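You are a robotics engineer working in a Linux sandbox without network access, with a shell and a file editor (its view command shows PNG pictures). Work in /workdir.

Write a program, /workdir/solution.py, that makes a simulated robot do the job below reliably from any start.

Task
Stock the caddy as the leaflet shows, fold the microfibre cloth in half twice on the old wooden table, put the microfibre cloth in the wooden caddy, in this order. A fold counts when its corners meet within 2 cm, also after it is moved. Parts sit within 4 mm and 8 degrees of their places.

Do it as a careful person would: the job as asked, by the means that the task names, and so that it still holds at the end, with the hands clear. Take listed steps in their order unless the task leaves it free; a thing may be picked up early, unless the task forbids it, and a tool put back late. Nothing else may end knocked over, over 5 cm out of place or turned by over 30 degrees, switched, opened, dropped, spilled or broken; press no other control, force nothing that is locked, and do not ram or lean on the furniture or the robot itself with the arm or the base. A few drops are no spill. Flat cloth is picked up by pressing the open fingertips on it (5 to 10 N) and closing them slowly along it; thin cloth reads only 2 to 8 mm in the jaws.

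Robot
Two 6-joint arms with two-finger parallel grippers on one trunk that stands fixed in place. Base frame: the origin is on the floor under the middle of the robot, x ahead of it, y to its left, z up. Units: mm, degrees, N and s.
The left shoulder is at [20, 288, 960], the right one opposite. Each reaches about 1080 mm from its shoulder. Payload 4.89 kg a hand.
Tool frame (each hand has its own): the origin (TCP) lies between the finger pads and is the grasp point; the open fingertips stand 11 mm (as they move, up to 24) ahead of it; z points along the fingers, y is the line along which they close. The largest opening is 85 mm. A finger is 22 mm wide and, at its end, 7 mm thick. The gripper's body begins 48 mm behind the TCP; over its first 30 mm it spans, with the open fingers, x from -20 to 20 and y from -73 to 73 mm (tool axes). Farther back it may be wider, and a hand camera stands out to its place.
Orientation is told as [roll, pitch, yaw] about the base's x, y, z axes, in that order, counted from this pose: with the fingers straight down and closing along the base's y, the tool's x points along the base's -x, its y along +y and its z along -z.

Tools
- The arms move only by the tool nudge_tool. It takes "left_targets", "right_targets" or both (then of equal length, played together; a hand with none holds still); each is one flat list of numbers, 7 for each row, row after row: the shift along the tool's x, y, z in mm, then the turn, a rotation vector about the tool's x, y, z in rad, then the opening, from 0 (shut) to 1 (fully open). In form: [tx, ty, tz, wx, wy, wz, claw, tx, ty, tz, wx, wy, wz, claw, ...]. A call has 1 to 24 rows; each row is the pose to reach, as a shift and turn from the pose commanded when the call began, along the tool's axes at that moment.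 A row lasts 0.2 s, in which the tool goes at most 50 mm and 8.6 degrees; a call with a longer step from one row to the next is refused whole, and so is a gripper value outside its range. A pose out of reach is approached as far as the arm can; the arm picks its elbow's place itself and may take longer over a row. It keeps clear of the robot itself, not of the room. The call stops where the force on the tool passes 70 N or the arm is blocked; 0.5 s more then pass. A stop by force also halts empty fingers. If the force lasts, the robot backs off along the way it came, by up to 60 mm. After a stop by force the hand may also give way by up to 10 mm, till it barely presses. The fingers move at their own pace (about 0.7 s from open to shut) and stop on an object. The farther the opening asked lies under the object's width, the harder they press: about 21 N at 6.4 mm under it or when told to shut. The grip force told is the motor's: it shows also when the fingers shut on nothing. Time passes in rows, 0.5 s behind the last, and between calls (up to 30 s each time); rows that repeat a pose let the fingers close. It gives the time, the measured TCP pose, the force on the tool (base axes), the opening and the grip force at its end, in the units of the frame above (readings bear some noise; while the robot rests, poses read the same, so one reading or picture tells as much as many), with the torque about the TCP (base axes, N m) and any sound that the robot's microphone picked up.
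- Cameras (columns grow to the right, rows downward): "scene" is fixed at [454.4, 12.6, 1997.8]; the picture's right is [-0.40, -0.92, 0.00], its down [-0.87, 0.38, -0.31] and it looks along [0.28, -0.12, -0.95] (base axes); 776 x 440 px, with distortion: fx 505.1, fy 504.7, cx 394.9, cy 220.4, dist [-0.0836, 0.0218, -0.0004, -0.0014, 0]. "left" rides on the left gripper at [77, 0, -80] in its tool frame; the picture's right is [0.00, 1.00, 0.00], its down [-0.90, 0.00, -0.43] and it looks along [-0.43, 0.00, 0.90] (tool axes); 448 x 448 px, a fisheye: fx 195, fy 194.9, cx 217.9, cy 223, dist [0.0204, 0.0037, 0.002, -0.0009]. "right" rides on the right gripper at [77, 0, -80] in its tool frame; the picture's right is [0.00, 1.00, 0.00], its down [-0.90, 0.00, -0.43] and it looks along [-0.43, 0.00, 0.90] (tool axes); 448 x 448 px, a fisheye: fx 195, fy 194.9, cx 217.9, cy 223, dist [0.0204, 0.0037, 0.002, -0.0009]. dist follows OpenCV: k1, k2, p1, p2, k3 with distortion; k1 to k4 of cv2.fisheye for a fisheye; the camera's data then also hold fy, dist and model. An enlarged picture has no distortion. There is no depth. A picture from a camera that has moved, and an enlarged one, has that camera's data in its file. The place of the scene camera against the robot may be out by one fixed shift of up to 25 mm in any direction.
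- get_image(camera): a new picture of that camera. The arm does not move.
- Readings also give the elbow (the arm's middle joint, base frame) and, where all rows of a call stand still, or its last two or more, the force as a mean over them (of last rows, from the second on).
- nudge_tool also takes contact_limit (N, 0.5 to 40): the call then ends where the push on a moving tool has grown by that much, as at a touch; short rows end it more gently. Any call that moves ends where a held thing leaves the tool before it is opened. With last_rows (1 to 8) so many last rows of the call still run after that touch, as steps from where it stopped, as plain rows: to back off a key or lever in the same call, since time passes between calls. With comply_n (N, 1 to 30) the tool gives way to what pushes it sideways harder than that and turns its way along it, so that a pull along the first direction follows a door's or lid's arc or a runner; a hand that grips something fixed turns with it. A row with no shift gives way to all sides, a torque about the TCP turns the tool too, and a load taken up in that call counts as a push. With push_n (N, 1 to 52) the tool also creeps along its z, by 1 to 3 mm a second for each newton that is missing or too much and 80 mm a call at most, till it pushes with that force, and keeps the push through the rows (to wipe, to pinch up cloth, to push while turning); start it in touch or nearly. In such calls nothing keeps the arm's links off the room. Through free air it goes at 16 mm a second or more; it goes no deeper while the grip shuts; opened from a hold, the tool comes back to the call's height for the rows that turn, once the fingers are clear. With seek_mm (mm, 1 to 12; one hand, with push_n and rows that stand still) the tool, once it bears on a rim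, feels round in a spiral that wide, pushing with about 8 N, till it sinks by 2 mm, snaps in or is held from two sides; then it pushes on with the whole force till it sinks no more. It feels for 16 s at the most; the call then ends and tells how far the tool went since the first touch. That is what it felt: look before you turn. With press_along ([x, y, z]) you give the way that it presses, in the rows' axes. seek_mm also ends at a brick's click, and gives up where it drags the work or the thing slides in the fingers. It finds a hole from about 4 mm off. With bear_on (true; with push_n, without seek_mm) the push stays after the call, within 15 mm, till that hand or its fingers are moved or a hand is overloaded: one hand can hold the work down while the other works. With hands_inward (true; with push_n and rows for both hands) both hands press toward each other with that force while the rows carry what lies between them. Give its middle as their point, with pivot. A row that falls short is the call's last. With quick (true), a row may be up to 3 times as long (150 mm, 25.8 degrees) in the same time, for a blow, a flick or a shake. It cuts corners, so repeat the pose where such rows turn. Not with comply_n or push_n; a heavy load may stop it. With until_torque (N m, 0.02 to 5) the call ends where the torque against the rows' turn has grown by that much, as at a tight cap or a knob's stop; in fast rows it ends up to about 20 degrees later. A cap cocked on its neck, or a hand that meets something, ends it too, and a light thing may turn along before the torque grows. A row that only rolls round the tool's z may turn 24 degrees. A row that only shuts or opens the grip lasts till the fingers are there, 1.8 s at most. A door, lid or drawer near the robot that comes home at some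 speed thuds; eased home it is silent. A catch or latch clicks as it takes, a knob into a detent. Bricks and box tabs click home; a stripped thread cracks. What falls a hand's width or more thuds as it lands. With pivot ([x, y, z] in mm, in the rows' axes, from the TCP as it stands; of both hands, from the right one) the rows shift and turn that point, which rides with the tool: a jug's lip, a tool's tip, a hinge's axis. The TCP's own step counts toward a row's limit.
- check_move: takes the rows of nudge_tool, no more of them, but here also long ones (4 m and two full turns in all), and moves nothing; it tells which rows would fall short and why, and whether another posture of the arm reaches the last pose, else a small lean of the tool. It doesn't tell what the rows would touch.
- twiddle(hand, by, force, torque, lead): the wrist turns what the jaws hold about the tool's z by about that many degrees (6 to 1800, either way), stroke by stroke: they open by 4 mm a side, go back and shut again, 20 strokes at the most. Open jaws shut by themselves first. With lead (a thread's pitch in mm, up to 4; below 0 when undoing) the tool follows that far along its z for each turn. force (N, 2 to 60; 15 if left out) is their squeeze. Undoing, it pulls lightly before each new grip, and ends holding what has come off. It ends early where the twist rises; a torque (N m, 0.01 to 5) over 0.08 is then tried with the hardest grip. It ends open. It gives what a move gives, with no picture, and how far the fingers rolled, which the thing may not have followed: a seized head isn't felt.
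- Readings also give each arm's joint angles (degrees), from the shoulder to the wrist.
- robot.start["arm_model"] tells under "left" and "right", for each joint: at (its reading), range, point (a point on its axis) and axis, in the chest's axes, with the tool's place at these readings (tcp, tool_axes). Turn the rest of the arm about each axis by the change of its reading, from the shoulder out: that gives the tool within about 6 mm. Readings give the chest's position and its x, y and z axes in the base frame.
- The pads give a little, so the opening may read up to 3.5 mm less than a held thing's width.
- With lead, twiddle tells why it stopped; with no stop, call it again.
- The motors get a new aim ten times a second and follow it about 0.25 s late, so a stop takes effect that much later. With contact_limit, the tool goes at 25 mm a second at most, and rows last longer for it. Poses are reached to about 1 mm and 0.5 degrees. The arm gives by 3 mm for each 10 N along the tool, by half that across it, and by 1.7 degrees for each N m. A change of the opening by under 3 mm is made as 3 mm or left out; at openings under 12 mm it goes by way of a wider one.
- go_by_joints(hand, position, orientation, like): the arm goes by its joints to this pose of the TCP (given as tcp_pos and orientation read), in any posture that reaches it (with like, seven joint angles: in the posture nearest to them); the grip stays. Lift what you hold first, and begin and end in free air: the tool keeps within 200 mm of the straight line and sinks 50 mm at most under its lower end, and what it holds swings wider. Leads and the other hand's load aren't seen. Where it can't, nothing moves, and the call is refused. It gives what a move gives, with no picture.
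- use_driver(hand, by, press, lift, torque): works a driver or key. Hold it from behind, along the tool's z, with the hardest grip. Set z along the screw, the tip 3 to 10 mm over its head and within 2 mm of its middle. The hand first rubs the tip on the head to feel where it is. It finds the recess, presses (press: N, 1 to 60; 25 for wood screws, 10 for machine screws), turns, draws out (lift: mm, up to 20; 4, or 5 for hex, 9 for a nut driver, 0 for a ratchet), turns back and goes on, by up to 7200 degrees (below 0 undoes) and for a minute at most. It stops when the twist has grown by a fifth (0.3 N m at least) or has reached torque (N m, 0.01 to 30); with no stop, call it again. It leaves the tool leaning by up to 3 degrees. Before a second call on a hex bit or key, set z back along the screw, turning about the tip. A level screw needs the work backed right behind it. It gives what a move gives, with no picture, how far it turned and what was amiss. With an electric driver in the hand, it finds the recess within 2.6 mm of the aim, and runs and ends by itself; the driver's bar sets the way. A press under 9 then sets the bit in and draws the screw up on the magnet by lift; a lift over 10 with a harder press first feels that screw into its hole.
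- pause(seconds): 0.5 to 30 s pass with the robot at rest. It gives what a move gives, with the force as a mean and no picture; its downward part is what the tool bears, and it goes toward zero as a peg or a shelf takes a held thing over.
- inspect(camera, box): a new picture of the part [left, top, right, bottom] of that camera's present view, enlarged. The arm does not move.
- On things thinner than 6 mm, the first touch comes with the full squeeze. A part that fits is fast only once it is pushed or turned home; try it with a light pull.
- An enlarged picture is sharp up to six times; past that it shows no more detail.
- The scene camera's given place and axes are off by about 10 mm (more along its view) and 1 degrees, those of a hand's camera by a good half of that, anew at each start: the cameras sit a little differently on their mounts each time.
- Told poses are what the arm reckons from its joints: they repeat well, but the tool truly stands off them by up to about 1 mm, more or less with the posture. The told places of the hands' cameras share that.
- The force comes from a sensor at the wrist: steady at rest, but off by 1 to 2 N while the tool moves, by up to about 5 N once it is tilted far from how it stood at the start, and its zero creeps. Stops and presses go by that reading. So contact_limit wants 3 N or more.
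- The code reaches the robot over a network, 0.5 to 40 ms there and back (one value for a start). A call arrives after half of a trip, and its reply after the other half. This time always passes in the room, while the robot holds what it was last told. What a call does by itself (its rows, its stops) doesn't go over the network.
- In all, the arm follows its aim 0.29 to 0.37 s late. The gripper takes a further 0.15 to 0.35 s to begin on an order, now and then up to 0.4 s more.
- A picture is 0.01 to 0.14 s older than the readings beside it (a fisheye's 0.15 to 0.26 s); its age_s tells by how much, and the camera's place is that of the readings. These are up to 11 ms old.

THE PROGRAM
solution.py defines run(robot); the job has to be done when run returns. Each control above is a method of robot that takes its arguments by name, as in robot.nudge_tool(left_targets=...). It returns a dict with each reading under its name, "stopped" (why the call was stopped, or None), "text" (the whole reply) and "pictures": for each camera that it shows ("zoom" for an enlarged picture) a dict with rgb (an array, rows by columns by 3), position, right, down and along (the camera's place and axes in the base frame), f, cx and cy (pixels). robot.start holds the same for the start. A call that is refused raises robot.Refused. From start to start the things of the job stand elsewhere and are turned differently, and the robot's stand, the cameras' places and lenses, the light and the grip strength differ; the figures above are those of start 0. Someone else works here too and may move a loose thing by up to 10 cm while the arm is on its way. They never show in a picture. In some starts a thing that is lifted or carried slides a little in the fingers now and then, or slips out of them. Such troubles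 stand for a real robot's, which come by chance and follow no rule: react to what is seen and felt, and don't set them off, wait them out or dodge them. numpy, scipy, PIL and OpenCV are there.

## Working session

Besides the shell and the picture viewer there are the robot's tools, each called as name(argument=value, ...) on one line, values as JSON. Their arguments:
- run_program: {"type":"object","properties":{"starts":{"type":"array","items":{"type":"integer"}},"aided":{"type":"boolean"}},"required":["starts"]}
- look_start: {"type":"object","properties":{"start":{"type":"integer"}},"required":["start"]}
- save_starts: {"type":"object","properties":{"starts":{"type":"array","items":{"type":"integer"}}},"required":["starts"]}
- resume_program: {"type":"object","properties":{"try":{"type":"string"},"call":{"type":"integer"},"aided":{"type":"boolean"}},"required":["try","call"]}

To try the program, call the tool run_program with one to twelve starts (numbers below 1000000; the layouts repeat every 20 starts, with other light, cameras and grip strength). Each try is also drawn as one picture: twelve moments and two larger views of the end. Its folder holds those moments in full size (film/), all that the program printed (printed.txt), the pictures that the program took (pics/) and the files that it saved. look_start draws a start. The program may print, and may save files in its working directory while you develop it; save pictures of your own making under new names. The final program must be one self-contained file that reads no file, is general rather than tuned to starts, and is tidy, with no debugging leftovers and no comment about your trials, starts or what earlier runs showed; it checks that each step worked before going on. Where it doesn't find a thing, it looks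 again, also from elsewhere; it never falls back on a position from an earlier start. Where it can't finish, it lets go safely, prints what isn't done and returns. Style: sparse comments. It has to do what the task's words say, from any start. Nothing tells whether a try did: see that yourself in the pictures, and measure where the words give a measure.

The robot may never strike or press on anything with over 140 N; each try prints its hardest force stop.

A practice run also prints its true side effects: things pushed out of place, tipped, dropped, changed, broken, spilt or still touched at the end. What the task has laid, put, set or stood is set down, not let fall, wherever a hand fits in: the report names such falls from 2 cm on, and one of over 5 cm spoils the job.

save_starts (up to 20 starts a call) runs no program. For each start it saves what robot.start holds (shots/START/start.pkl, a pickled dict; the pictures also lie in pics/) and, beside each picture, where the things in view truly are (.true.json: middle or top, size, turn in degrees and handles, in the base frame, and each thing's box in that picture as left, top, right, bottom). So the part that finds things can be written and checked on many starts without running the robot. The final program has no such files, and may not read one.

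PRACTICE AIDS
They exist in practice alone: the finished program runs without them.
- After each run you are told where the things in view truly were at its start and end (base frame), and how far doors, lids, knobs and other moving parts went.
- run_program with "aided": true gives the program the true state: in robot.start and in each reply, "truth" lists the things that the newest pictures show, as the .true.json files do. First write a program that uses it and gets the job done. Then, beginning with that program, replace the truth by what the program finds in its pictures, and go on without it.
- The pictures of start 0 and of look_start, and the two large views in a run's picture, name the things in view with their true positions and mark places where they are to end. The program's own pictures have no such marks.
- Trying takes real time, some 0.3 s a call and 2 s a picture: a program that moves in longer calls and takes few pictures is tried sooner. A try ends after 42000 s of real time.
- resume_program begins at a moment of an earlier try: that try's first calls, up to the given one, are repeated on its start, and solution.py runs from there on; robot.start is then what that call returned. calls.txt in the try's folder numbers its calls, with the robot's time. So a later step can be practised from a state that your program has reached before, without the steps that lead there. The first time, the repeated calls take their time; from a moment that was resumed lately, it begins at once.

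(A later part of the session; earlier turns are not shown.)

run_program(starts=[120,122,123,124,125,126,129,130,131,132,133,135], aided=true)

```text
start 120: the program ran to its end; ended at 293 s after 132 calls; force stops 0; side effects: none; picture: runs/022_start120/film.png
truly, at the start (base frame, mm): wooden caddy middle [730.0, -178.0, 765.0], turned -90.0 degrees; orange screw jar middle [574.0, -337.0, 780.0], turned 13.0 degrees; green grease tub middle [591.0, -418.0, 776.0], turned -176.0 degrees; blue cleaner can middle [662.0, -322.0, 806.0], turned -71.0 degrees; yellow oil bottle middle [955.0, -360.0, 801.0], turned -166.0 degrees; small black torch middle [817.0, -436.0, 809.0], turned 41.0 degrees; red round brush middle [727.0, -393.0, 803.0], turned -77.0 degrees; microfibre cloth middle [700.0, 125.0, 753.0], its own corners [[553.0, 310.0, 754.0], [519.0, -11.0, 753.0], [839.0, -53.0, 754.0], [874.0, 269.0, 753.0]], 100% lying open; old wooden table top [890.0, 150.0, 750.0], turned -90.0 degrees; wooden caddy top [676.0, -178.0, 756.0], turned -90.0 degrees
truly, at the end (base frame, mm): wooden caddy middle [730.0, -178.0, 765.0], turned -90.0 degrees; orange screw jar middle [574.0, -337.0, 780.0], turned 13.0 degrees; green grease tub middle [591.0, -418.0, 776.0], turned -176.0 degrees; blue cleaner can middle [662.0, -322.0, 806.0], turned -71.0 degrees; yellow oil bottle middle [955.0, -360.0, 801.0], turned -166.0 degrees; small black torch middle [817.0, -436.0, 809.0], turned 41.0 degrees; red round brush middle [727.0, -393.0, 803.0], turned -77.0 degrees; microfibre cloth middle [642.0, 190.0, 762.0], its own corners [[562.0, 114.0, 764.0], [575.0, 110.0, 771.0], [548.0, 120.0, 753.0], [566.0, 112.0, 759.0]],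 27% lying open; old wooden table top [890.0, 150.0, 750.0], turned -90.0 degrees; wooden caddy top [676.0, -178.0, 756.0], turned -90.0 degrees; vice jaw middle [490.0, 630.0, 820.0], slid to 0.0 (shut 0.0, open 80.0); vice screw bar middle [415.0, 630.0, 796.0], turned to 0.0 degrees (shut 0.0, open 200.0)
truly, parts that move: vice jaw slides from 0 (shut) to 80 (open) mm: 0 at the start, 0 to 0 on the way, 0 at the end; vice screw bar turns from 0 (shut) to 200 (open) degrees: 0 at the start, 0 to 0 on the way, 0 at the end

start 122: the program ran to its end; ended at 293 s after 132 calls; force stops 0; side effects: none; picture: runs/022_start122/film.png
truly, at the start (base frame, mm): wooden caddy middle [631.0, -246.0, 765.0], turned -91.0 degrees; orange screw jar middle [488.0, -463.0, 780.0], turned 3.0 degrees; green grease tub middle [612.0, -403.0, 776.0], turned -89.0 degrees; blue cleaner can middle [855.0, -442.0, 806.0], turned 109.0 degrees; yellow oil bottle middle [487.0, -387.0, 801.0], turned 18.0 degrees; small black torch middle [702.0, -410.0, 809.0], turned 39.0 degrees; red round brush middle [553.0, -384.0, 803.0], turned -89.0 degrees; microfibre cloth middle [661.0, 97.0, 753.0], its own corners [[479.0, 249.0, 754.0], [510.0, -73.0, 753.0], [832.0, -49.0, 754.0], [801.0, 273.0, 753.0]], 100% lying open; old wooden table top [840.0, 100.0, 750.0], turned -90.0 degrees; wooden caddy top [576.0, -245.0, 756.0], turned -91.0 degrees
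truly, at the end (base frame, mm): wooden caddy middle [631.0, -246.0, 765.0], turned -91.0 degrees; orange screw jar middle [488.0, -463.0, 780.0], turned 3.0 degrees; green grease tub middle [612.0, -403.0, 776.0], turned -89.0 degrees; blue cleaner can middle [855.0, -442.0, 806.0], turned 109.0 degrees; yellow oil bottle middle [487.0, -387.0, 801.0], turned 18.0 degrees; small black torch middle [702.0, -410.0, 809.0], turned 39.0 degrees; red round brush middle [553.0, -384.0, 803.0], turned -89.0 degrees; microfibre cloth middle [606.0, 194.0, 762.0], its own corners [[527.0, 120.0, 764.0], [541.0, 117.0, 770.0], [514.0, 115.0, 753.0], [531.0, 112.0, 759.0]], 28% lying open; old wooden table top [840.0, 100.0, 750.0], turned -90.0 degrees; wooden caddy top [576.0, -245.0, 756.0], turned -91.0 degrees; vice jaw middle [440.0, 580.0, 820.0], slid to 0.0 (shut 0.0, open 80.0); vice screw bar middle [365.0, 580.0, 796.0], turned to 0.0 degrees (shut 0.0, open 200.0); tumbler middle [750.0, 450.0, 796.0], turned -90.0 degrees
truly, parts that move: vice jaw slides from 0 (shut) to 80 (open) mm: 0 at the start, 0 to 0 on the way, 0 at the end; vice screw bar turns from 0 (shut) to 200 (open) degrees: 0 at the start, 0 to 0 on the way, 0 at the end

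start 123: the program ran to its end; ended at 303 s after 132 calls; force stops 0; side effects: none; picture: runs/022_start123/film.png
truly, at the start (base frame, mm): wooden caddy middle [668.0, -184.0, 765.0], turned -92.0 degrees; orange screw jar middle [842.0, -378.0, 780.0], turned -126.0 degrees; green grease tub middle [531.0, -407.0, 776.0], turned -71.0 degrees; blue cleaner can middle [654.0, -363.0, 806.0], turned -85.0 degrees; yellow oil bottle middle [725.0, -339.0, 801.0], turned 103.0 degrees; small black torch middle [462.0, -405.0, 809.0], turned -10.0 degrees; red round brush middle [686.0, -415.0, 803.0], turned -128.0 degrees; microfibre cloth middle [697.0, 112.0, 753.0], its own corners [[503.0, 248.0, 754.0], [561.0, -70.0, 753.0], [879.0, -19.0, 754.0], [822.0, 299.0, 753.0]], 100% lying open; old wooden table top [840.0, 150.0, 750.0], turned -90.0 degrees; wooden caddy top [614.0, -182.0, 756.0], turned -92.0 degrees; leaflet middle [1000.0, -1.0, 883.0], turned -100.0 degrees; tumbler middle [750.0, 500.0, 796.0], turned -90.0 degrees
truly, at the end (base frame, mm): wooden caddy middle [668.0, -184.0, 765.0], turned -92.0 degrees; orange screw jar middle [842.0, -378.0, 780.0], turned -126.0 degrees; green grease tub middle [531.0, -407.0, 776.0], turned -71.0 degrees; blue cleaner can middle [654.0, -363.0, 806.0], turned -85.0 degrees; yellow oil bottle middle [725.0, -339.0, 801.0], turned 103.0 degrees; small black torch middle [462.0, -405.0, 809.0], turned -10.0 degrees; red round brush middle [686.0, -415.0, 803.0], turned -128.0 degrees; microfibre cloth middle [591.0, 196.0, 762.0], its own corners [[516.0, 115.0, 763.0], [527.0, 106.0, 770.0], [498.0, 125.0, 753.0], [519.0, 121.0, 759.0]], 28% lying open; old wooden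 table top [840.0, 150.0, 750.0], turned -90.0 degrees; wooden caddy top [614.0, -182.0, 756.0], turned -92.0 degrees; vice jaw middle [440.0, 630.0, 820.0], slid to 0.0 (shut 0.0, open 80.0); vice screw bar middle [365.0, 630.0, 796.0], turned to 0.0 degrees (shut 0.0, open 200.0); tumbler middle [750.0, 500.0, 796.0], turned -90.0 degrees
truly, parts that move: vice jaw slides from 0 (shut) to 80 (open) mm: 0 at the start, 0 to 0 on the way, 0 at the end; vice screw bar turns from 0 (shut) to 200 (open) degrees: 0 at the start, 0 to 0 on the way, 0 at the end

start 124: the program ran to its end; ended at 287 s after 132 calls; force stops 0; side effects: none; picture: runs/022_start124/film.png
truly, at the start (base frame, mm): wooden caddy middle [690.0, -135.0, 765.0], turned -87.0 degrees; orange screw jar middle [495.0, -327.0, 780.0], turned 145.0 degrees; green grease tub middle [587.0, -296.0, 776.0], turned -70.0 degrees; blue cleaner can middle [974.0, -211.0, 806.0], turned -67.0 degrees; yellow oil bottle middle [783.0, -374.0, 801.0], turned -39.0 degrees; small black torch middle [867.0, -293.0, 809.0], turned 1.0 degrees; red round brush middle [705.0, -288.0, 803.0], turned -92.0 degrees; microfibre cloth middle [668.0, 205.0, 753.0], its own corners [[465.0, 327.0, 754.0], [546.0, 14.0, 753.0], [860.0, 87.0, 754.0], [779.0, 401.0, 753.0]], 100% lying open; old wooden table top [840.0, 200.0, 750.0], turned -90.0 degrees; wooden caddy top [636.0, -138.0, 756.0], turned -87.0 degrees
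truly, at the end (base frame, mm): wooden caddy middle [690.0, -135.0, 765.0], turned -87.0 degrees; orange screw jar middle [495.0, -327.0, 780.0], turned 145.0 degrees; green grease tub middle [587.0, -296.0, 776.0], turned -70.0 degrees; blue cleaner can middle [974.0, -211.0, 806.0], turned -67.0 degrees; yellow oil bottle middle [783.0, -374.0, 801.0], turned -39.0 degrees; small black torch middle [867.0, -293.0, 809.0], turned 1.0 degrees; red round brush middle [705.0, -288.0, 803.0], turned -92.0 degrees; microfibre cloth middle [595.0, 192.0, 762.0], its own corners [[518.0, 105.0, 761.0], [530.0, 97.0, 768.0], [505.0, 126.0, 753.0], [521.0, 121.0, 758.0]], 28% lying open; old wooden table top [840.0, 200.0, 750.0], turned -90.0 degrees; wooden caddy top [636.0, -138.0, 756.0], turned -87.0 degrees; vice jaw middle [440.0, 680.0, 820.0], slid to 0.0 (shut 0.0, open 80.0); vice screw bar middle [365.0, 680.0, 796.0], turned to 0.0 degrees (shut 0.0, open 200.0); tumbler middle [750.0, 550.0, 796.0], turned -90.0 degrees
truly, parts that move: vice jaw slides from 0 (shut) to 80 (open) mm: 0 at the start, 0 to 0 on the way, 0 at the end; vice screw bar turns from 0 (shut) to 200 (open) degrees: 0 at the start, 0 to 0 on the way, 0 at the end

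start 125: the program ran to its end; ended at 291 s after 134 calls; force stops 0; side effects: none; picture: runs/022_start125/film.png
truly, at the start (base frame, mm): wooden caddy middle [678.0, -143.0, 765.0], turned -90.0 degrees; orange screw jar middle [522.0, -328.0, 780.0], turned 2.0 degrees; green grease tub middle [644.0, -310.0, 776.0], turned -93.0 degrees; blue cleaner can middle [912.0, -334.0, 806.0], turned 153.0 degrees; yellow oil bottle middle [834.0, -379.0, 801.0], turned -28.0 degrees; small black torch middle [756.0, -325.0, 809.0], turned -168.0 degrees; red round brush middle [729.0, -376.0, 803.0], turned -82.0 degrees; microfibre cloth middle [680.0, 223.0, 753.0], its own corners [[509.0, 386.0, 754.0], [518.0, 63.0, 753.0], [841.0, 66.0, 754.0], [832.0, 389.0, 753.0]], 100% lying open; old wooden table top [840.0, 200.0, 750.0], turned -90.0 degrees; wooden caddy top [624.0, -143.0, 756.0], turned -90.0 degrees
truly, at the end (base frame, mm): wooden caddy middle [678.0, -143.0, 765.0], turned -90.0 degrees; orange screw jar middle [522.0, -328.0, 780.0], turned 2.0 degrees; green grease tub middle [644.0, -310.0, 776.0], turned -93.0 degrees; blue cleaner can middle [912.0, -334.0, 806.0], turned 153.0 degrees; yellow oil bottle middle [834.0, -379.0, 801.0], turned -28.0 degrees; small black torch middle [756.0, -325.0, 809.0], turned -168.0 degrees; red round brush middle [729.0, -376.0, 803.0], turned -82.0 degrees; microfibre cloth middle [596.0, 190.0, 764.0], its own corners [[532.0, 107.0, 761.0], [540.0, 102.0, 770.0], [485.0, 132.0, 753.0], [541.0, 100.0, 755.0]], 29% lying open; old wooden table top [840.0, 200.0, 750.0], turned -90.0 degrees; wooden caddy top [624.0, -143.0, 756.0], turned -90.0 degrees; vice jaw middle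 [440.0, 680.0, 820.0], slid to 0.0 (shut 0.0, open 80.0); vice screw bar middle [365.0, 680.0, 796.0], turned to 0.0 degrees (shut 0.0, open 200.0); tumbler middle [750.0, 550.0, 796.0], turned -90.0 degrees; leaflet middle [1016.0, 86.0, 883.0], turned -79.0 degrees
truly, parts that move: vice jaw slides from 0 (shut) to 80 (open) mm: 0 at the start, 0 to 0 on the way, 0 at the end; vice screw bar turns from 0 (shut) to 200 (open) degrees: 0 at the start, 0 to 0 on the way, 0 at the end

start 126: the program ran to its end; ended at 292 s after 132 calls; force stops 0; side effects: none; picture: runs/022_start126/film.png
truly, at the start (base frame, mm): wooden caddy middle [722.0, -184.0, 765.0], turned -87.0 degrees; orange screw jar middle [534.0, -348.0, 780.0], turned 60.0 degrees; green grease tub middle [743.0, -342.0, 776.0], turned -72.0 degrees; blue cleaner can middle [561.0, -428.0, 806.0], turned -101.0 degrees; yellow oil bottle middle [938.0, -328.0, 801.0], turned 58.0 degrees; small black torch middle [796.0, -415.0, 809.0], turned -5.0 degrees; red round brush middle [677.0, -394.0, 803.0], turned -95.0 degrees; microfibre cloth middle [721.0, 116.0, 753.0], its own corners [[570.0, 298.0, 754.0], [543.0, -24.0, 753.0], [863.0, -59.0, 754.0], [892.0, 264.0, 753.0]], 100% lying open; old wooden table top [890.0, 150.0, 750.0], turned -90.0 degrees; wooden caddy top [668.0, -186.0, 756.0], turned -87.0 degrees
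truly, at the end (base frame, mm): wooden caddy middle [722.0, -184.0, 765.0], turned -87.0 degrees; orange screw jar middle [534.0, -348.0, 780.0], turned 60.0 degrees; green grease tub middle [743.0, -342.0, 776.0], turned -72.0 degrees; blue cleaner can middle [561.0, -428.0, 806.0], turned -101.0 degrees; yellow oil bottle middle [938.0, -328.0, 801.0], turned 58.0 degrees; small black torch middle [796.0, -415.0, 809.0], turned -5.0 degrees; red round brush middle [677.0, -394.0, 803.0], turned -95.0 degrees; microfibre cloth middle [657.0, 188.0, 764.0], its own corners [[598.0, 103.0, 759.0], [613.0, 97.0, 768.0], [533.0, 143.0, 753.0], [603.0, 98.0, 753.0]], 29% lying open; old wooden table top [890.0, 150.0, 750.0], turned -90.0 degrees; wooden caddy top [668.0, -186.0, 756.0], turned -87.0 degrees; vice jaw middle [490.0, 630.0, 820.0], slid to 0.0 (shut 0.0, open 80.0); vice screw bar middle [415.0, 630.0, 796.0], turned to 0.0 degrees (shut 0.0, open 200.0)
truly, parts that move: vice jaw slides from 0 (shut) to 80 (open) mm: 0 at the start, 0 to 0 on the way, 0 at the end; vice screw bar turns from 0 (shut) to 200 (open) degrees: 0 at the start, 0 to 0 on the way, 0 at the end

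start 129: the program ran to its end; ended at 301 s after 133 calls; force stops 0; side effects: none; picture: runs/022_start129/film.png
truly, at the start (base frame, mm): wooden caddy middle [632.0, -158.0, 765.0], turned -90.0 degrees; orange screw jar middle [568.0, -312.0, 780.0], turned -98.0 degrees; green grease tub middle [712.0, -386.0, 776.0], turned 70.0 degrees; blue cleaner can middle [868.0, -179.0, 806.0], turned 130.0 degrees; yellow oil bottle middle [847.0, -265.0, 801.0], turned -93.0 degrees; small black torch middle [488.0, -312.0, 809.0], turned 94.0 degrees; red round brush middle [657.0, -316.0, 803.0], turned -118.0 degrees; microfibre cloth middle [659.0, 183.0, 753.0], its own corners [[518.0, 373.0, 754.0], [473.0, 52.0, 753.0], [792.0, 1.0, 754.0], [837.0, 321.0, 753.0]], 100% lying open; old wooden table top [840.0, 200.0, 750.0], turned -90.0 degrees; wooden caddy top [578.0, -157.0, 756.0], turned -90.0 degrees
truly, at the end (base frame, mm): wooden caddy middle [632.0, -158.0, 765.0], turned -90.0 degrees; orange screw jar middle [568.0, -312.0, 780.0], turned -98.0 degrees; green grease tub middle [712.0, -386.0, 776.0], turned 70.0 degrees; blue cleaner can middle [868.0, -179.0, 806.0], turned 130.0 degrees; yellow oil bottle middle [847.0, -265.0, 801.0], turned -93.0 degrees; small black torch middle [488.0, -312.0, 809.0], turned 94.0 degrees; red round brush middle [657.0, -316.0, 803.0], turned -118.0 degrees; microfibre cloth middle [592.0, 187.0, 762.0], its own corners [[513.0, 106.0, 764.0], [525.0, 101.0, 771.0], [505.0, 113.0, 753.0], [518.0, 112.0, 759.0]], 27% lying open; old wooden table top [840.0, 200.0, 750.0], turned -90.0 degrees; wooden caddy top [578.0, -157.0, 756.0], turned -90.0 degrees; vice jaw middle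 [440.0, 680.0, 820.0], slid to 0.0 (shut 0.0, open 80.0); vice screw bar middle [365.0, 680.0, 796.0], turned to 0.0 degrees (shut 0.0, open 200.0); tumbler middle [750.0, 550.0, 796.0], turned -90.0 degrees
truly, parts that move: vice jaw slides from 0 (shut) to 80 (open) mm: 0 at the start, 0 to 0 on the way, 0 at the end; vice screw bar turns from 0 (shut) to 200 (open) degrees: 0 at the start, 0 to 0 on the way, 0 at the end

start 130: the program ran to its end; ended at 286 s after 132 calls; force stops 0; side effects: none; picture: runs/022_start130/film.png
truly, at the start (base frame, mm): wooden caddy middle [647.0, -142.0, 765.0], turned -94.0 degrees; orange screw jar middle [500.0, -357.0, 780.0], turned 4.0 degrees; green grease tub middle [593.0, -309.0, 776.0], turned -87.0 degrees; blue cleaner can middle [942.0, -284.0, 806.0], turned -117.0 degrees; yellow oil bottle middle [750.0, -327.0, 801.0], turned -107.0 degrees; small black torch middle [821.0, -343.0, 809.0], turned 50.0 degrees; red round brush middle [695.0, -335.0, 803.0], turned -109.0 degrees; microfibre cloth middle [701.0, 159.0, 753.0], its own corners [[510.0, 300.0, 754.0], [561.0, -20.0, 753.0], [880.0, 24.0, 754.0], [831.0, 343.0, 753.0]], 100% lying open; old wooden table top [840.0, 200.0, 750.0], turned -90.0 degrees; wooden caddy top [593.0, -138.0, 756.0], turned -94.0 degrees
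truly, at the end (base frame, mm): wooden caddy middle [647.0, -142.0, 765.0], turned -94.0 degrees; orange screw jar middle [500.0, -357.0, 780.0], turned 4.0 degrees; green grease tub middle [593.0, -309.0, 776.0], turned -87.0 degrees; blue cleaner can middle [942.0, -284.0, 806.0], turned -117.0 degrees; yellow oil bottle middle [750.0, -327.0, 801.0], turned -107.0 degrees; small black torch middle [821.0, -343.0, 809.0], turned 50.0 degrees; red round brush middle [695.0, -335.0, 803.0], turned -109.0 degrees; microfibre cloth middle [606.0, 190.0, 763.0], its own corners [[526.0, 111.0, 761.0], [541.0, 107.0, 771.0], [512.0, 118.0, 753.0], [542.0, 108.0, 759.0]], 28% lying open; old wooden table top [840.0, 200.0, 750.0], turned -90.0 degrees; wooden caddy top [593.0, -138.0, 756.0], turned -94.0 degrees; vice jaw middle [440.0, 680.0, 820.0], slid to 0.0 (shut 0.0, open 80.0); vice screw bar middle [365.0, 680.0, 796.0], turned to 0.0 degrees (shut 0.0, open 200.0); tumbler middle [750.0, 550.0, 796.0], turned -90.0 degrees
truly, parts that move: vice jaw slides from 0 (shut) to 80 (open) mm: 0 at the start, 0 to 0 on the way, 0 at the end; vice screw bar turns from 0 (shut) to 200 (open) degrees: 0 at the start, 0 to 0 on the way, 0 at the end

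start 131: the program ran to its end; ended at 295 s after 132 calls; force stops 0; side effects: none; picture: runs/022_start131/film.png
truly, at the start (base frame, mm): wooden caddy middle [634.0, -137.0, 765.0], turned -91.0 degrees; orange screw jar middle [497.0, -357.0, 780.0], turned -84.0 degrees; green grease tub middle [939.0, -339.0, 776.0], turned 121.0 degrees; blue cleaner can middle [583.0, -302.0, 806.0], turned 85.0 degrees; yellow oil bottle middle [909.0, -257.0, 801.0], turned 168.0 degrees; small black torch middle [702.0, -299.0, 809.0], turned 6.0 degrees; red round brush middle [758.0, -348.0, 803.0], turned -66.0 degrees; microfibre cloth middle [666.0, 176.0, 753.0], its own corners [[497.0, 342.0, 754.0], [502.0, 18.0, 753.0], [825.0, 17.0, 754.0], [820.0, 340.0, 753.0]], 100% lying open; old wooden table top [840.0, 200.0, 750.0], turned -90.0 degrees; wooden caddy top [580.0, -135.0, 756.0], turned -91.0 degrees
truly, at the end (base frame, mm): wooden caddy middle [634.0, -137.0, 765.0], turned -91.0 degrees; orange screw jar middle [497.0, -357.0, 780.0], turned -84.0 degrees; green grease tub middle [939.0, -339.0, 776.0], turned 121.0 degrees; blue cleaner can middle [583.0, -302.0, 806.0], turned 85.0 degrees; yellow oil bottle middle [909.0, -257.0, 801.0], turned 168.0 degrees; small black torch middle [702.0, -299.0, 809.0], turned 6.0 degrees; red round brush middle [758.0, -348.0, 803.0], turned -66.0 degrees; microfibre cloth middle [587.0, 184.0, 762.0], its own corners [[512.0, 103.0, 764.0], [524.0, 99.0, 771.0], [507.0, 102.0, 753.0], [518.0, 98.0, 759.0]], 27% lying open; old wooden table top [840.0, 200.0, 750.0], turned -90.0 degrees; wooden caddy top [580.0, -135.0, 756.0], turned -91.0 degrees; vice jaw middle [440.0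, 680.0, 820.0], slid to 0.0 (shut 0.0, open 80.0); vice screw bar middle [365.0, 680.0, 796.0], turned to 0.0 degrees (shut 0.0, open 200.0); tumbler middle [750.0, 550.0, 796.0], turned -90.0 degrees
truly, parts that move: vice jaw slides from 0 (shut) to 80 (open) mm: 0 at the start, 0 to 0 on the way, 0 at the end; vice screw bar turns from 0 (shut) to 200 (open) degrees: 0 at the start, 0 to 0 on the way, 0 at the end

start 132: the program ran to its end; ended at 292 s after 134 calls; force stops 0; side effects: none; picture: runs/022_start132/film.png
truly, at the start (base frame, mm): wooden caddy middle [648.0, -145.0, 765.0], turned -90.0 degrees; orange screw jar middle [537.0, -318.0, 780.0], turned -95.0 degrees; green grease tub middle [591.0, -390.0, 776.0], turned 84.0 degrees; blue cleaner can middle [769.0, -321.0, 806.0], turned -95.0 degrees; yellow oil bottle middle [852.0, -385.0, 801.0], turned 54.0 degrees; small black torch middle [916.0, -261.0, 809.0], turned 33.0 degrees; red round brush middle [648.0, -358.0, 803.0], turned -96.0 degrees; microfibre cloth middle [662.0, 219.0, 753.0], its own corners [[458.0, 340.0, 754.0], [541.0, 27.0, 753.0], [854.0, 103.0, 754.0], [772.0, 416.0, 753.0]], 100% lying open; old wooden table top [840.0, 200.0, 750.0], turned -90.0 degrees; wooden caddy top [594.0, -145.0, 756.0], turned -90.0 degrees
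truly, at the end (base frame, mm): wooden caddy middle [648.0, -145.0, 765.0], turned -90.0 degrees; orange screw jar middle [537.0, -318.0, 780.0], turned -95.0 degrees; green grease tub middle [591.0, -390.0, 776.0], turned 84.0 degrees; blue cleaner can middle [769.0, -321.0, 806.0], turned -95.0 degrees; yellow oil bottle middle [852.0, -385.0, 801.0], turned 54.0 degrees; small black torch middle [916.0, -261.0, 809.0], turned 33.0 degrees; red round brush middle [648.0, -358.0, 803.0], turned -96.0 degrees; microfibre cloth middle [601.0, 193.0, 762.0], its own corners [[514.0, 116.0, 761.0], [525.0, 109.0, 770.0], [520.0, 117.0, 753.0], [527.0, 121.0, 759.0]], 26% lying open; old wooden table top [840.0, 200.0, 750.0], turned -90.0 degrees; wooden caddy top [594.0, -145.0, 756.0], turned -90.0 degrees; vice jaw middle [440.0, 680.0, 820.0], slid to 0.0 (shut 0.0, open 80.0); vice screw bar middle [365.0, 680.0, 796.0], turned to 0.0 degrees (shut 0.0, open 200.0); leaflet middle [995.0, 37.0, 883.0], turned -85.0 degrees; tumbler middle [750.0, 550.0, 796.0], turned -90.0 degrees
truly, parts that move: vice jaw slides from 0 (shut) to 80 (open) mm: 0 at the start, 0 to 0 on the way, 0 at the end; vice screw bar turns from 0 (shut) to 200 (open) degrees: 0 at the start, 0 to 0 on the way, 0 at the end

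start 133: the program ran to its end; ended at 286 s after 132 calls; force stops 0; side effects: none; picture: runs/022_start133/film.png
truly, at the start (base frame, mm): wooden caddy middle [654.0, -130.0, 765.0], turned -90.0 degrees; orange screw jar middle [509.0, -343.0, 780.0], turned 2.0 degrees; green grease tub middle [760.0, -347.0, 776.0], turned 58.0 degrees; blue cleaner can middle [664.0, -295.0, 806.0], turned 161.0 degrees; yellow oil bottle middle [577.0, -340.0, 801.0], turned -41.0 degrees; small black torch middle [907.0, -299.0, 809.0], turned -162.0 degrees; red round brush middle [679.0, -384.0, 803.0], turned -102.0 degrees; microfibre cloth middle [670.0, 184.0, 753.0], its own corners [[496.0, 345.0, 754.0], [510.0, 22.0, 753.0], [833.0, 29.0, 754.0], [820.0, 352.0, 753.0]], 100% lying open; old wooden table top [840.0, 200.0, 750.0], turned -90.0 degrees; wooden caddy top [600.0, -130.0, 756.0], turned -90.0 degrees; leaflet middle [1025.0, 27.0, 883.0], turned -96.0 degrees
truly, at the end (base frame, mm): wooden caddy middle [654.0, -130.0, 765.0], turned -90.0 degrees; orange screw jar middle [509.0, -343.0, 780.0], turned 2.0 degrees; green grease tub middle [760.0, -347.0, 776.0], turned 58.0 degrees; blue cleaner can middle [664.0, -295.0, 806.0], turned 161.0 degrees; yellow oil bottle middle [577.0, -340.0, 801.0], turned -41.0 degrees; small black torch middle [907.0, -299.0, 809.0], turned -162.0 degrees; red round brush middle [679.0, -384.0, 803.0], turned -102.0 degrees; microfibre cloth middle [593.0, 190.0, 763.0], its own corners [[519.0, 107.0, 760.0], [538.0, 97.0, 770.0], [492.0, 123.0, 753.0], [535.0, 105.0, 757.0]], 28% lying open; old wooden table top [840.0, 200.0, 750.0], turned -90.0 degrees; wooden caddy top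 [600.0, -130.0, 756.0], turned -90.0 degrees; vice jaw middle [440.0, 680.0, 820.0], slid to 0.0 (shut 0.0, open 80.0); vice screw bar middle [365.0, 680.0, 796.0], turned to 0.0 degrees (shut 0.0, open 200.0); tumbler middle [750.0, 550.0, 796.0], turned -90.0 degrees
truly, parts that move: vice jaw slides from 0 (shut) to 80 (open) mm: 0 at the start, 0 to 0 on the way, 0 at the end; vice screw bar turns from 0 (shut) to 200 (open) degrees: 0 at the start, 0 to 0 on the way, 0 at the end

start 135: the program ran to its end; ended at 279 s after 132 calls; force stops 0; side effects: none; picture: runs/022_start135/film.png
truly, at the start (base frame, mm): wooden caddy middle [641.0, -94.0, 765.0], turned -90.0 degrees; orange screw jar middle [717.0, -315.0, 780.0], turned -166.0 degrees; green grease tub middle [551.0, -256.0, 776.0], turned -145.0 degrees; blue cleaner can middle [724.0, -241.0, 806.0], turned -87.0 degrees; yellow oil bottle middle [836.0, -147.0, 801.0], turned -111.0 degrees; small black torch middle [908.0, -272.0, 809.0], turned 143.0 degrees; red round brush middle [641.0, -284.0, 803.0], turned -82.0 degrees; microfibre cloth middle [658.0, 258.0, 753.0], its own corners [[447.0, 364.0, 754.0], [550.0, 58.0, 753.0], [858.0, 155.0, 754.0], [755.0, 462.0, 753.0]], 100% lying open; old wooden table top [840.0, 250.0, 750.0], turned -90.0 degrees; wooden caddy top [587.0, -94.0, 756.0], turned -90.0 degrees
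truly, at the end (base frame, mm): wooden caddy middle [641.0, -94.0, 765.0], turned -90.0 degrees; orange screw jar middle [717.0, -315.0, 780.0], turned -166.0 degrees; green grease tub middle [551.0, -256.0, 776.0], turned -145.0 degrees; blue cleaner can middle [724.0, -241.0, 806.0], turned -87.0 degrees; yellow oil bottle middle [836.0, -147.0, 801.0], turned -111.0 degrees; small black torch middle [908.0, -272.0, 809.0], turned 143.0 degrees; red round brush middle [641.0, -284.0, 803.0], turned -82.0 degrees; microfibre cloth middle [604.0, 190.0, 762.0], its own corners [[523.0, 108.0, 763.0], [540.0, 103.0, 770.0], [514.0, 120.0, 753.0], [527.0, 114.0, 758.0]], 27% lying open; old wooden table top [840.0, 250.0, 750.0], turned -90.0 degrees; wooden caddy top [587.0, -94.0, 756.0], turned -90.0 degrees; vice jaw middle [440.0, 730.0, 820.0], slid to 0.0 (shut 0.0, open 80.0); vice screw bar middle [365.0, 730.0, 796.0], turned to 0.0 degrees (shut 0.0, open 200.0)
truly, parts that move: vice jaw slides from 0 (shut) to 80 (open) mm: 0 at the start, 0 to 0 on the way, 0 at the end; vice screw bar turns from 0 (shut) to 200 (open) degrees: 0 at the start, 0 to 0 on the way, 0 at the end
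```

```bash
cd /workdir; cat runs/022_*/notes.txt | grep TRIAL | sed 's/.*TRIAL //; s/  */ /g; s/\[ /[/g' | sort | cut -c1-150; grep -h "  true" runs/022_*/notes.txt | grep -E "max3[0-9][0-9]" | sed 's/.*true //' | python -c "
import sys,numpy as np
for l in sys.stdin:
    c=np.array([list(map(int,q.split(','))) for q in l.split()[:4]]); b=c[:2][np.argsort(c[:2,0])]; t=c[2:][np.argsort(c[2:,0])]; print(*(t-b)[:,:2].tolist(),end='; ')"
```

```text
0 0 0 [13, 11] drawn [18 19 22 25] hang [0 0 -4 -22] | 9,-7 0,0 -6,-4 2,-3 > 4,-5 0,0 -2,-3 7,-4 max 15 9
0 0 6 [13, 10] drawn [19 19 22 25] hang [-7 0 -2 -20] | 8,-8 0,0 -7,-5 1,-5 > 6,-9 0,0 -5,-5 5,-7 max 15 11
0 1 5 [14, 11] drawn [17 17 19 23] hang [41 0 -2 -24] | -16,1 0,0 -7,7 2,5 > -38,21 0,0 -3,5 9,1 max 18 51
0 1 7 [16, 14] drawn [18 18 19 21] hang [23 0 9 -11] | -21,5 0,0 -11,-4 -2,-4 > -21,5 0,0 -12,-1 -3,-3 max 21 21
0 2 4 [14, 14] drawn [16 17 17 20] hang [29 0 3 -17] | -20,7 0,0 -3,-6 7,-11 > -25,8 0,0 -6,0 6,-5 max 32 33
0 2 8 [13, 12] drawn [17 18 19 20] hang [19 0 4 -15] | -11,4 0,0 -5,-3 6,-6 > -12,6 0,0 -5,1 6,-3 max 19 20
0 3 3 [13, 12] drawn [18 19 21 23] hang [20 0 3 -17] | -13,4 0,0 -5,-17 7,-24 > -16,5 0,0 -3,-16 9,-24 max 34 38
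0 3 9 [14, 12] drawn [16 17 20 21] hang [11 0 9 -9] | 8,-12 0,0 -13,-6 -3,-11 > -7,-4 0,0 -13,-5 -2,-12 max 21 13
1 0 1 [13, 12] drawn [4 4 5 6] hang [0 0 2 -12] | 9,-8 0,0 -4,-3 4,-4 > -2,-7 0,0 -5,3 4,3 max 13 11
1 0 7 [14, 13] drawn [2 3 3 5] hang [29 0 7 -12] | 9,-7 0,0 -6,-9 2,-7 > -21,5 0,0 -11,-4 -2,-4 max 15 21
1 1 0 [11, 11] drawn [3 3 3 6] hang [5 0 -2 -21] | 4,-5 0,0 -2,-3 7,-4 > 2,-6 0,0 -3,2 8,1 max 9 11
1 1 8 [12, 11] drawn [3 3 3 6] hang [17 0 3 -17] | -7,0 0,0 -4,-6 3,-6 > -11,4 0,0 -5,-3 6,-6 max 11 19
1 2 5 [14, 13] drawn [2 3 3 7] hang [56 0 -3 -31] | -38,21 0,0 -3,5 9,1 > -57,34 0,0 -2,4 14,-3 max 51 80
1 2 9 [14, 12] drawn [4 4 5 7] hang [-8 0 7 -11] | 12,-14 0,0 -10,-10 -1,-16 > 8,-12 0,0 -13,-6 -3,-11 max 22 21
1 3 10 [11, 11] drawn [3 3 5 6] hang [50 0 12 -17] | -21,8 0,0 -14,-2 5,-11 > -43,18 0,0 -16,2 3,-8 max 32 52
1 3 4 [13, 14] drawn [2 1 3 6] hang [63 0 5 -17] | -25,8 0,0 -6,0 6,-5 > -56,32 0,0 -9,7 -1,2 max 33 64
2 0 2 [15, 11] drawn [-1 -1 -1 1] hang [-1 0 -2 -19] | 2,-4 0,0 -5,-7 5,-13 > 2,-9 0,0 -3,-10 8,-16 max 13 17
2 0 8 [12, 10] drawn [1 1 2 3] hang [4 0 2 -13] | 8,-7 0,0 -6,-3 2,-3 > -7,0 0,0 -4,-6 3,-6 max 14 11
2 1 1 [16, 15] drawn [-2 -1 -1 1] hang [5 0 3 -14] | -2,-7 0,0 -5,3 4,3 > 0,-8 0,0 -5,6 5,6 max 11 14
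2 1 9 [16, 12] drawn [1 1 1 4] hang [-12 0 6 -10] | 11,-13 0,0 -9,-10 -1,-13 > 12,-14 0,0 -10,-10 -1,-16 max 20 22
2 2 0 [14, 11] drawn [-1 0 1 3] hang [6 0 -1 -24] | 2,-6 0,0 -3,2 8,1 > 0,-6 0,0 -3,2 10,0 max 11 13
2 2 10 [13, 10] drawn [1 1 1 4] hang [27 0 11 -16] | -10,-1 0,0 -12,-4 2,-10 > -21,8 0,0 -14,-2 5,-11 max 15 32
2 3 11 [16, 12] drawn [-1 -1 -1 1] hang [19 0 2 -18] | -14,6 0,0 -4,-6 8,-11 > -13,6 0,0 -4,-6 13,-11 max 27 31
2 3 5 [16, 12] drawn [-1 -1 1 2] hang [71 0 -2 -26] | -57,34 0,0 -2,4 14,-3 > -70,45 0,0 -5,5 10,-1 max 80 92
3 0 3 [14, 10] drawn [0 1 1 2] hang [11 0 3 -12] | 9,-12 0,0 -5,-17 4,-20 > -8,-1 0,0 -7,-16 0,-21 max 20 21
3 0 9 [13, 11] drawn [1 1 1 3] hang [-7 0 4 -13] | 8,-9 0,0 -6,-13 5,-17 > 11,-13 0,0 -9,-10 -1,-13 max 17 20
3 1 10 [11, 10] drawn [0 0 0 3] hang [16 0 8 -11] | 1,-5 0,0 -11,-5 0,-9 > -10,-1 0,0 -12,-4 2,-10 max 12 15
3 1 2 [14, 10] drawn [0 0 1 2] hang [8 0 -1 -20] | 2,-9 0,0 -3,-10 8,-16 > -10,-1 0,0 -2,-8 8,-15 max 17 22
3 2 1 [15, 13] drawn [-3 -3 -2 1] hang [12 0 1 -17] | 0,-8 0,0 -5,6 5,6 > -10,-1 0,0 -3,6 8,3 max 14 18
3 2 11 [12, 12] drawn [-2 -3 -2 0] hang [18 0 -1 -22] | 0,-5 0,0 -2,-8 11,-10 > -14,6 0,0 -4,-6 8,-11 max 14 27
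3 3 0 [11, 10] drawn [1 0 1 3] hang [23 0 2 -18] | 0,-6 0,0 -3,2 10,0 > -18,8 0,0 -4,2 9,-2 max 13 28
3 3 6 [11, 10] drawn [2 1 2 4] hang [6 0 4 -16] | 1,-5 0,0 -4,-6 8,-10 > -13,1 0,0 -5,-6 7,-11 max 12 23
4 0 10 [12, 11] drawn [17 17 18 20] hang [2 0 7 -10] | 6,-6 0,0 -9,-5 0,-7 > 1,-5 0,0 -11,-5 0,-9 max 15 12
4 0 4 [16, 16] drawn [14 14 15 18] hang [-3 0 2 -15] | 8,-9 0,0 -5,-5 4,-8 > 6,-9 0,0 -6,-5 5,-9 max 13 12
4 1 11 [16, 14] drawn [15 16 16 19] hang [3 0 -3 -21] | 3,-9 0,0 0,-9 9,-10 > 0,-5 0,0 -2,-8 11,-10 max 13 14
4 1 3 [15, 11] drawn [16 15 17 22] hang [10 0 2 -15] | -8,-1 0,0 -7,-16 0,-21 > -8,-1 0,0 -6,-16 6,-22 max 21 25
4 2 2 [14, 12] drawn [17 17 18 21] hang [15 0 1 -15] | -10,-1 0,0 -2,-8 8,-15 > -11,-2 0,0 -4,-6 9,-13 max 22 22
4 2 6 [13, 10] drawn [15 15 16 17] hang [4 0 0 -20] | 3,-7 0,0 -2,-7 10,-11 > 1,-5 0,0 -4,-6 8,-10 max 14 12
4 3 1 [16, 15] drawn [16 15 16 18] hang [19 0 1 -19] | -10,-1 0,0 -3,6 8,3 > -17,3 0,0 -4,8 10,5 max 18 27
4 3 7 [16, 14] drawn [14 15 15 19] hang [34 0 15 -5] | -28,9 0,0 -14,1 -5,-1 > -30,10 0,0 -16,3 -1,-1 max 29 31
5 0 11 [12, 12] drawn [-3 -2 -3 0] hang [-3 0 -4 -22] | 10,-9 0,0 -4,-7 5,-6 > 3,-9 0,0 0,-9 9,-10 max 14 13
5 0 5 [10, 9] drawn [-2 -2 -1 1] hang [23 0 3 -17] | 3,-4 0,0 -5,-3 5,-6 > -16,1 0,0 -7,7 2,5 max 10 18
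5 1 4 [12, 9] drawn [-3 -3 -1 0] hang [25 0 -1 -20] | 6,-9 0,0 -6,-5 5,-9 > -20,7 0,0 -3,-6 7,-11 max 12 32
5 1 6 [12, 9] drawn [-1 -1 0 2] hang [0 0 -3 -22] | 6,-9 0,0 -5,-5 5,-7 > 3,-7 0,0 -2,-7 10,-11 max 11 14
5 2 3 [11, 10] drawn [-2 -2 -1 0] hang [20 0 3 -16] | -8,-1 0,0 -6,-16 6,-22 > -13,4 0,0 -5,-17 7,-24 max 25 34
5 2 7 [13, 12] drawn [-1 -2 -2 1] hang [34 0 9 -12] | -21,5 0,0 -12,-1 -3,-3 > -28,9 0,0 -14,1 -5,-1 max 21 29
5 3 2 [11, 10] drawn [0 -1 0 2] hang [24 0 -2 -23] | -11,-2 0,0 -4,-6 9,-13 > -21,4 0,0 -3,-6 8,-15 max 22 34
5 3 8 [11, 12] drawn [-3 -2 -2 -1] hang [16 0 2 -17] | -12,6 0,0 -5,1 6,-3 > -11,4 0,0 -6,5 6,1 max 20 17
[6, 5] [7, 2]; [6, 2] [6, -1]; [9, -3] [8, -1]; [5, -1] [3, -6]; [5, 1] [4, -3]; [9, 0] [10, 3]; [8, 3] [7, 0]; [6, 5] [6, -1]; [8, 2] [7, 4]; [9, 0] [8, -1]; [7, 0] [7, 1]; [7, 4] [6, -2]; 
```

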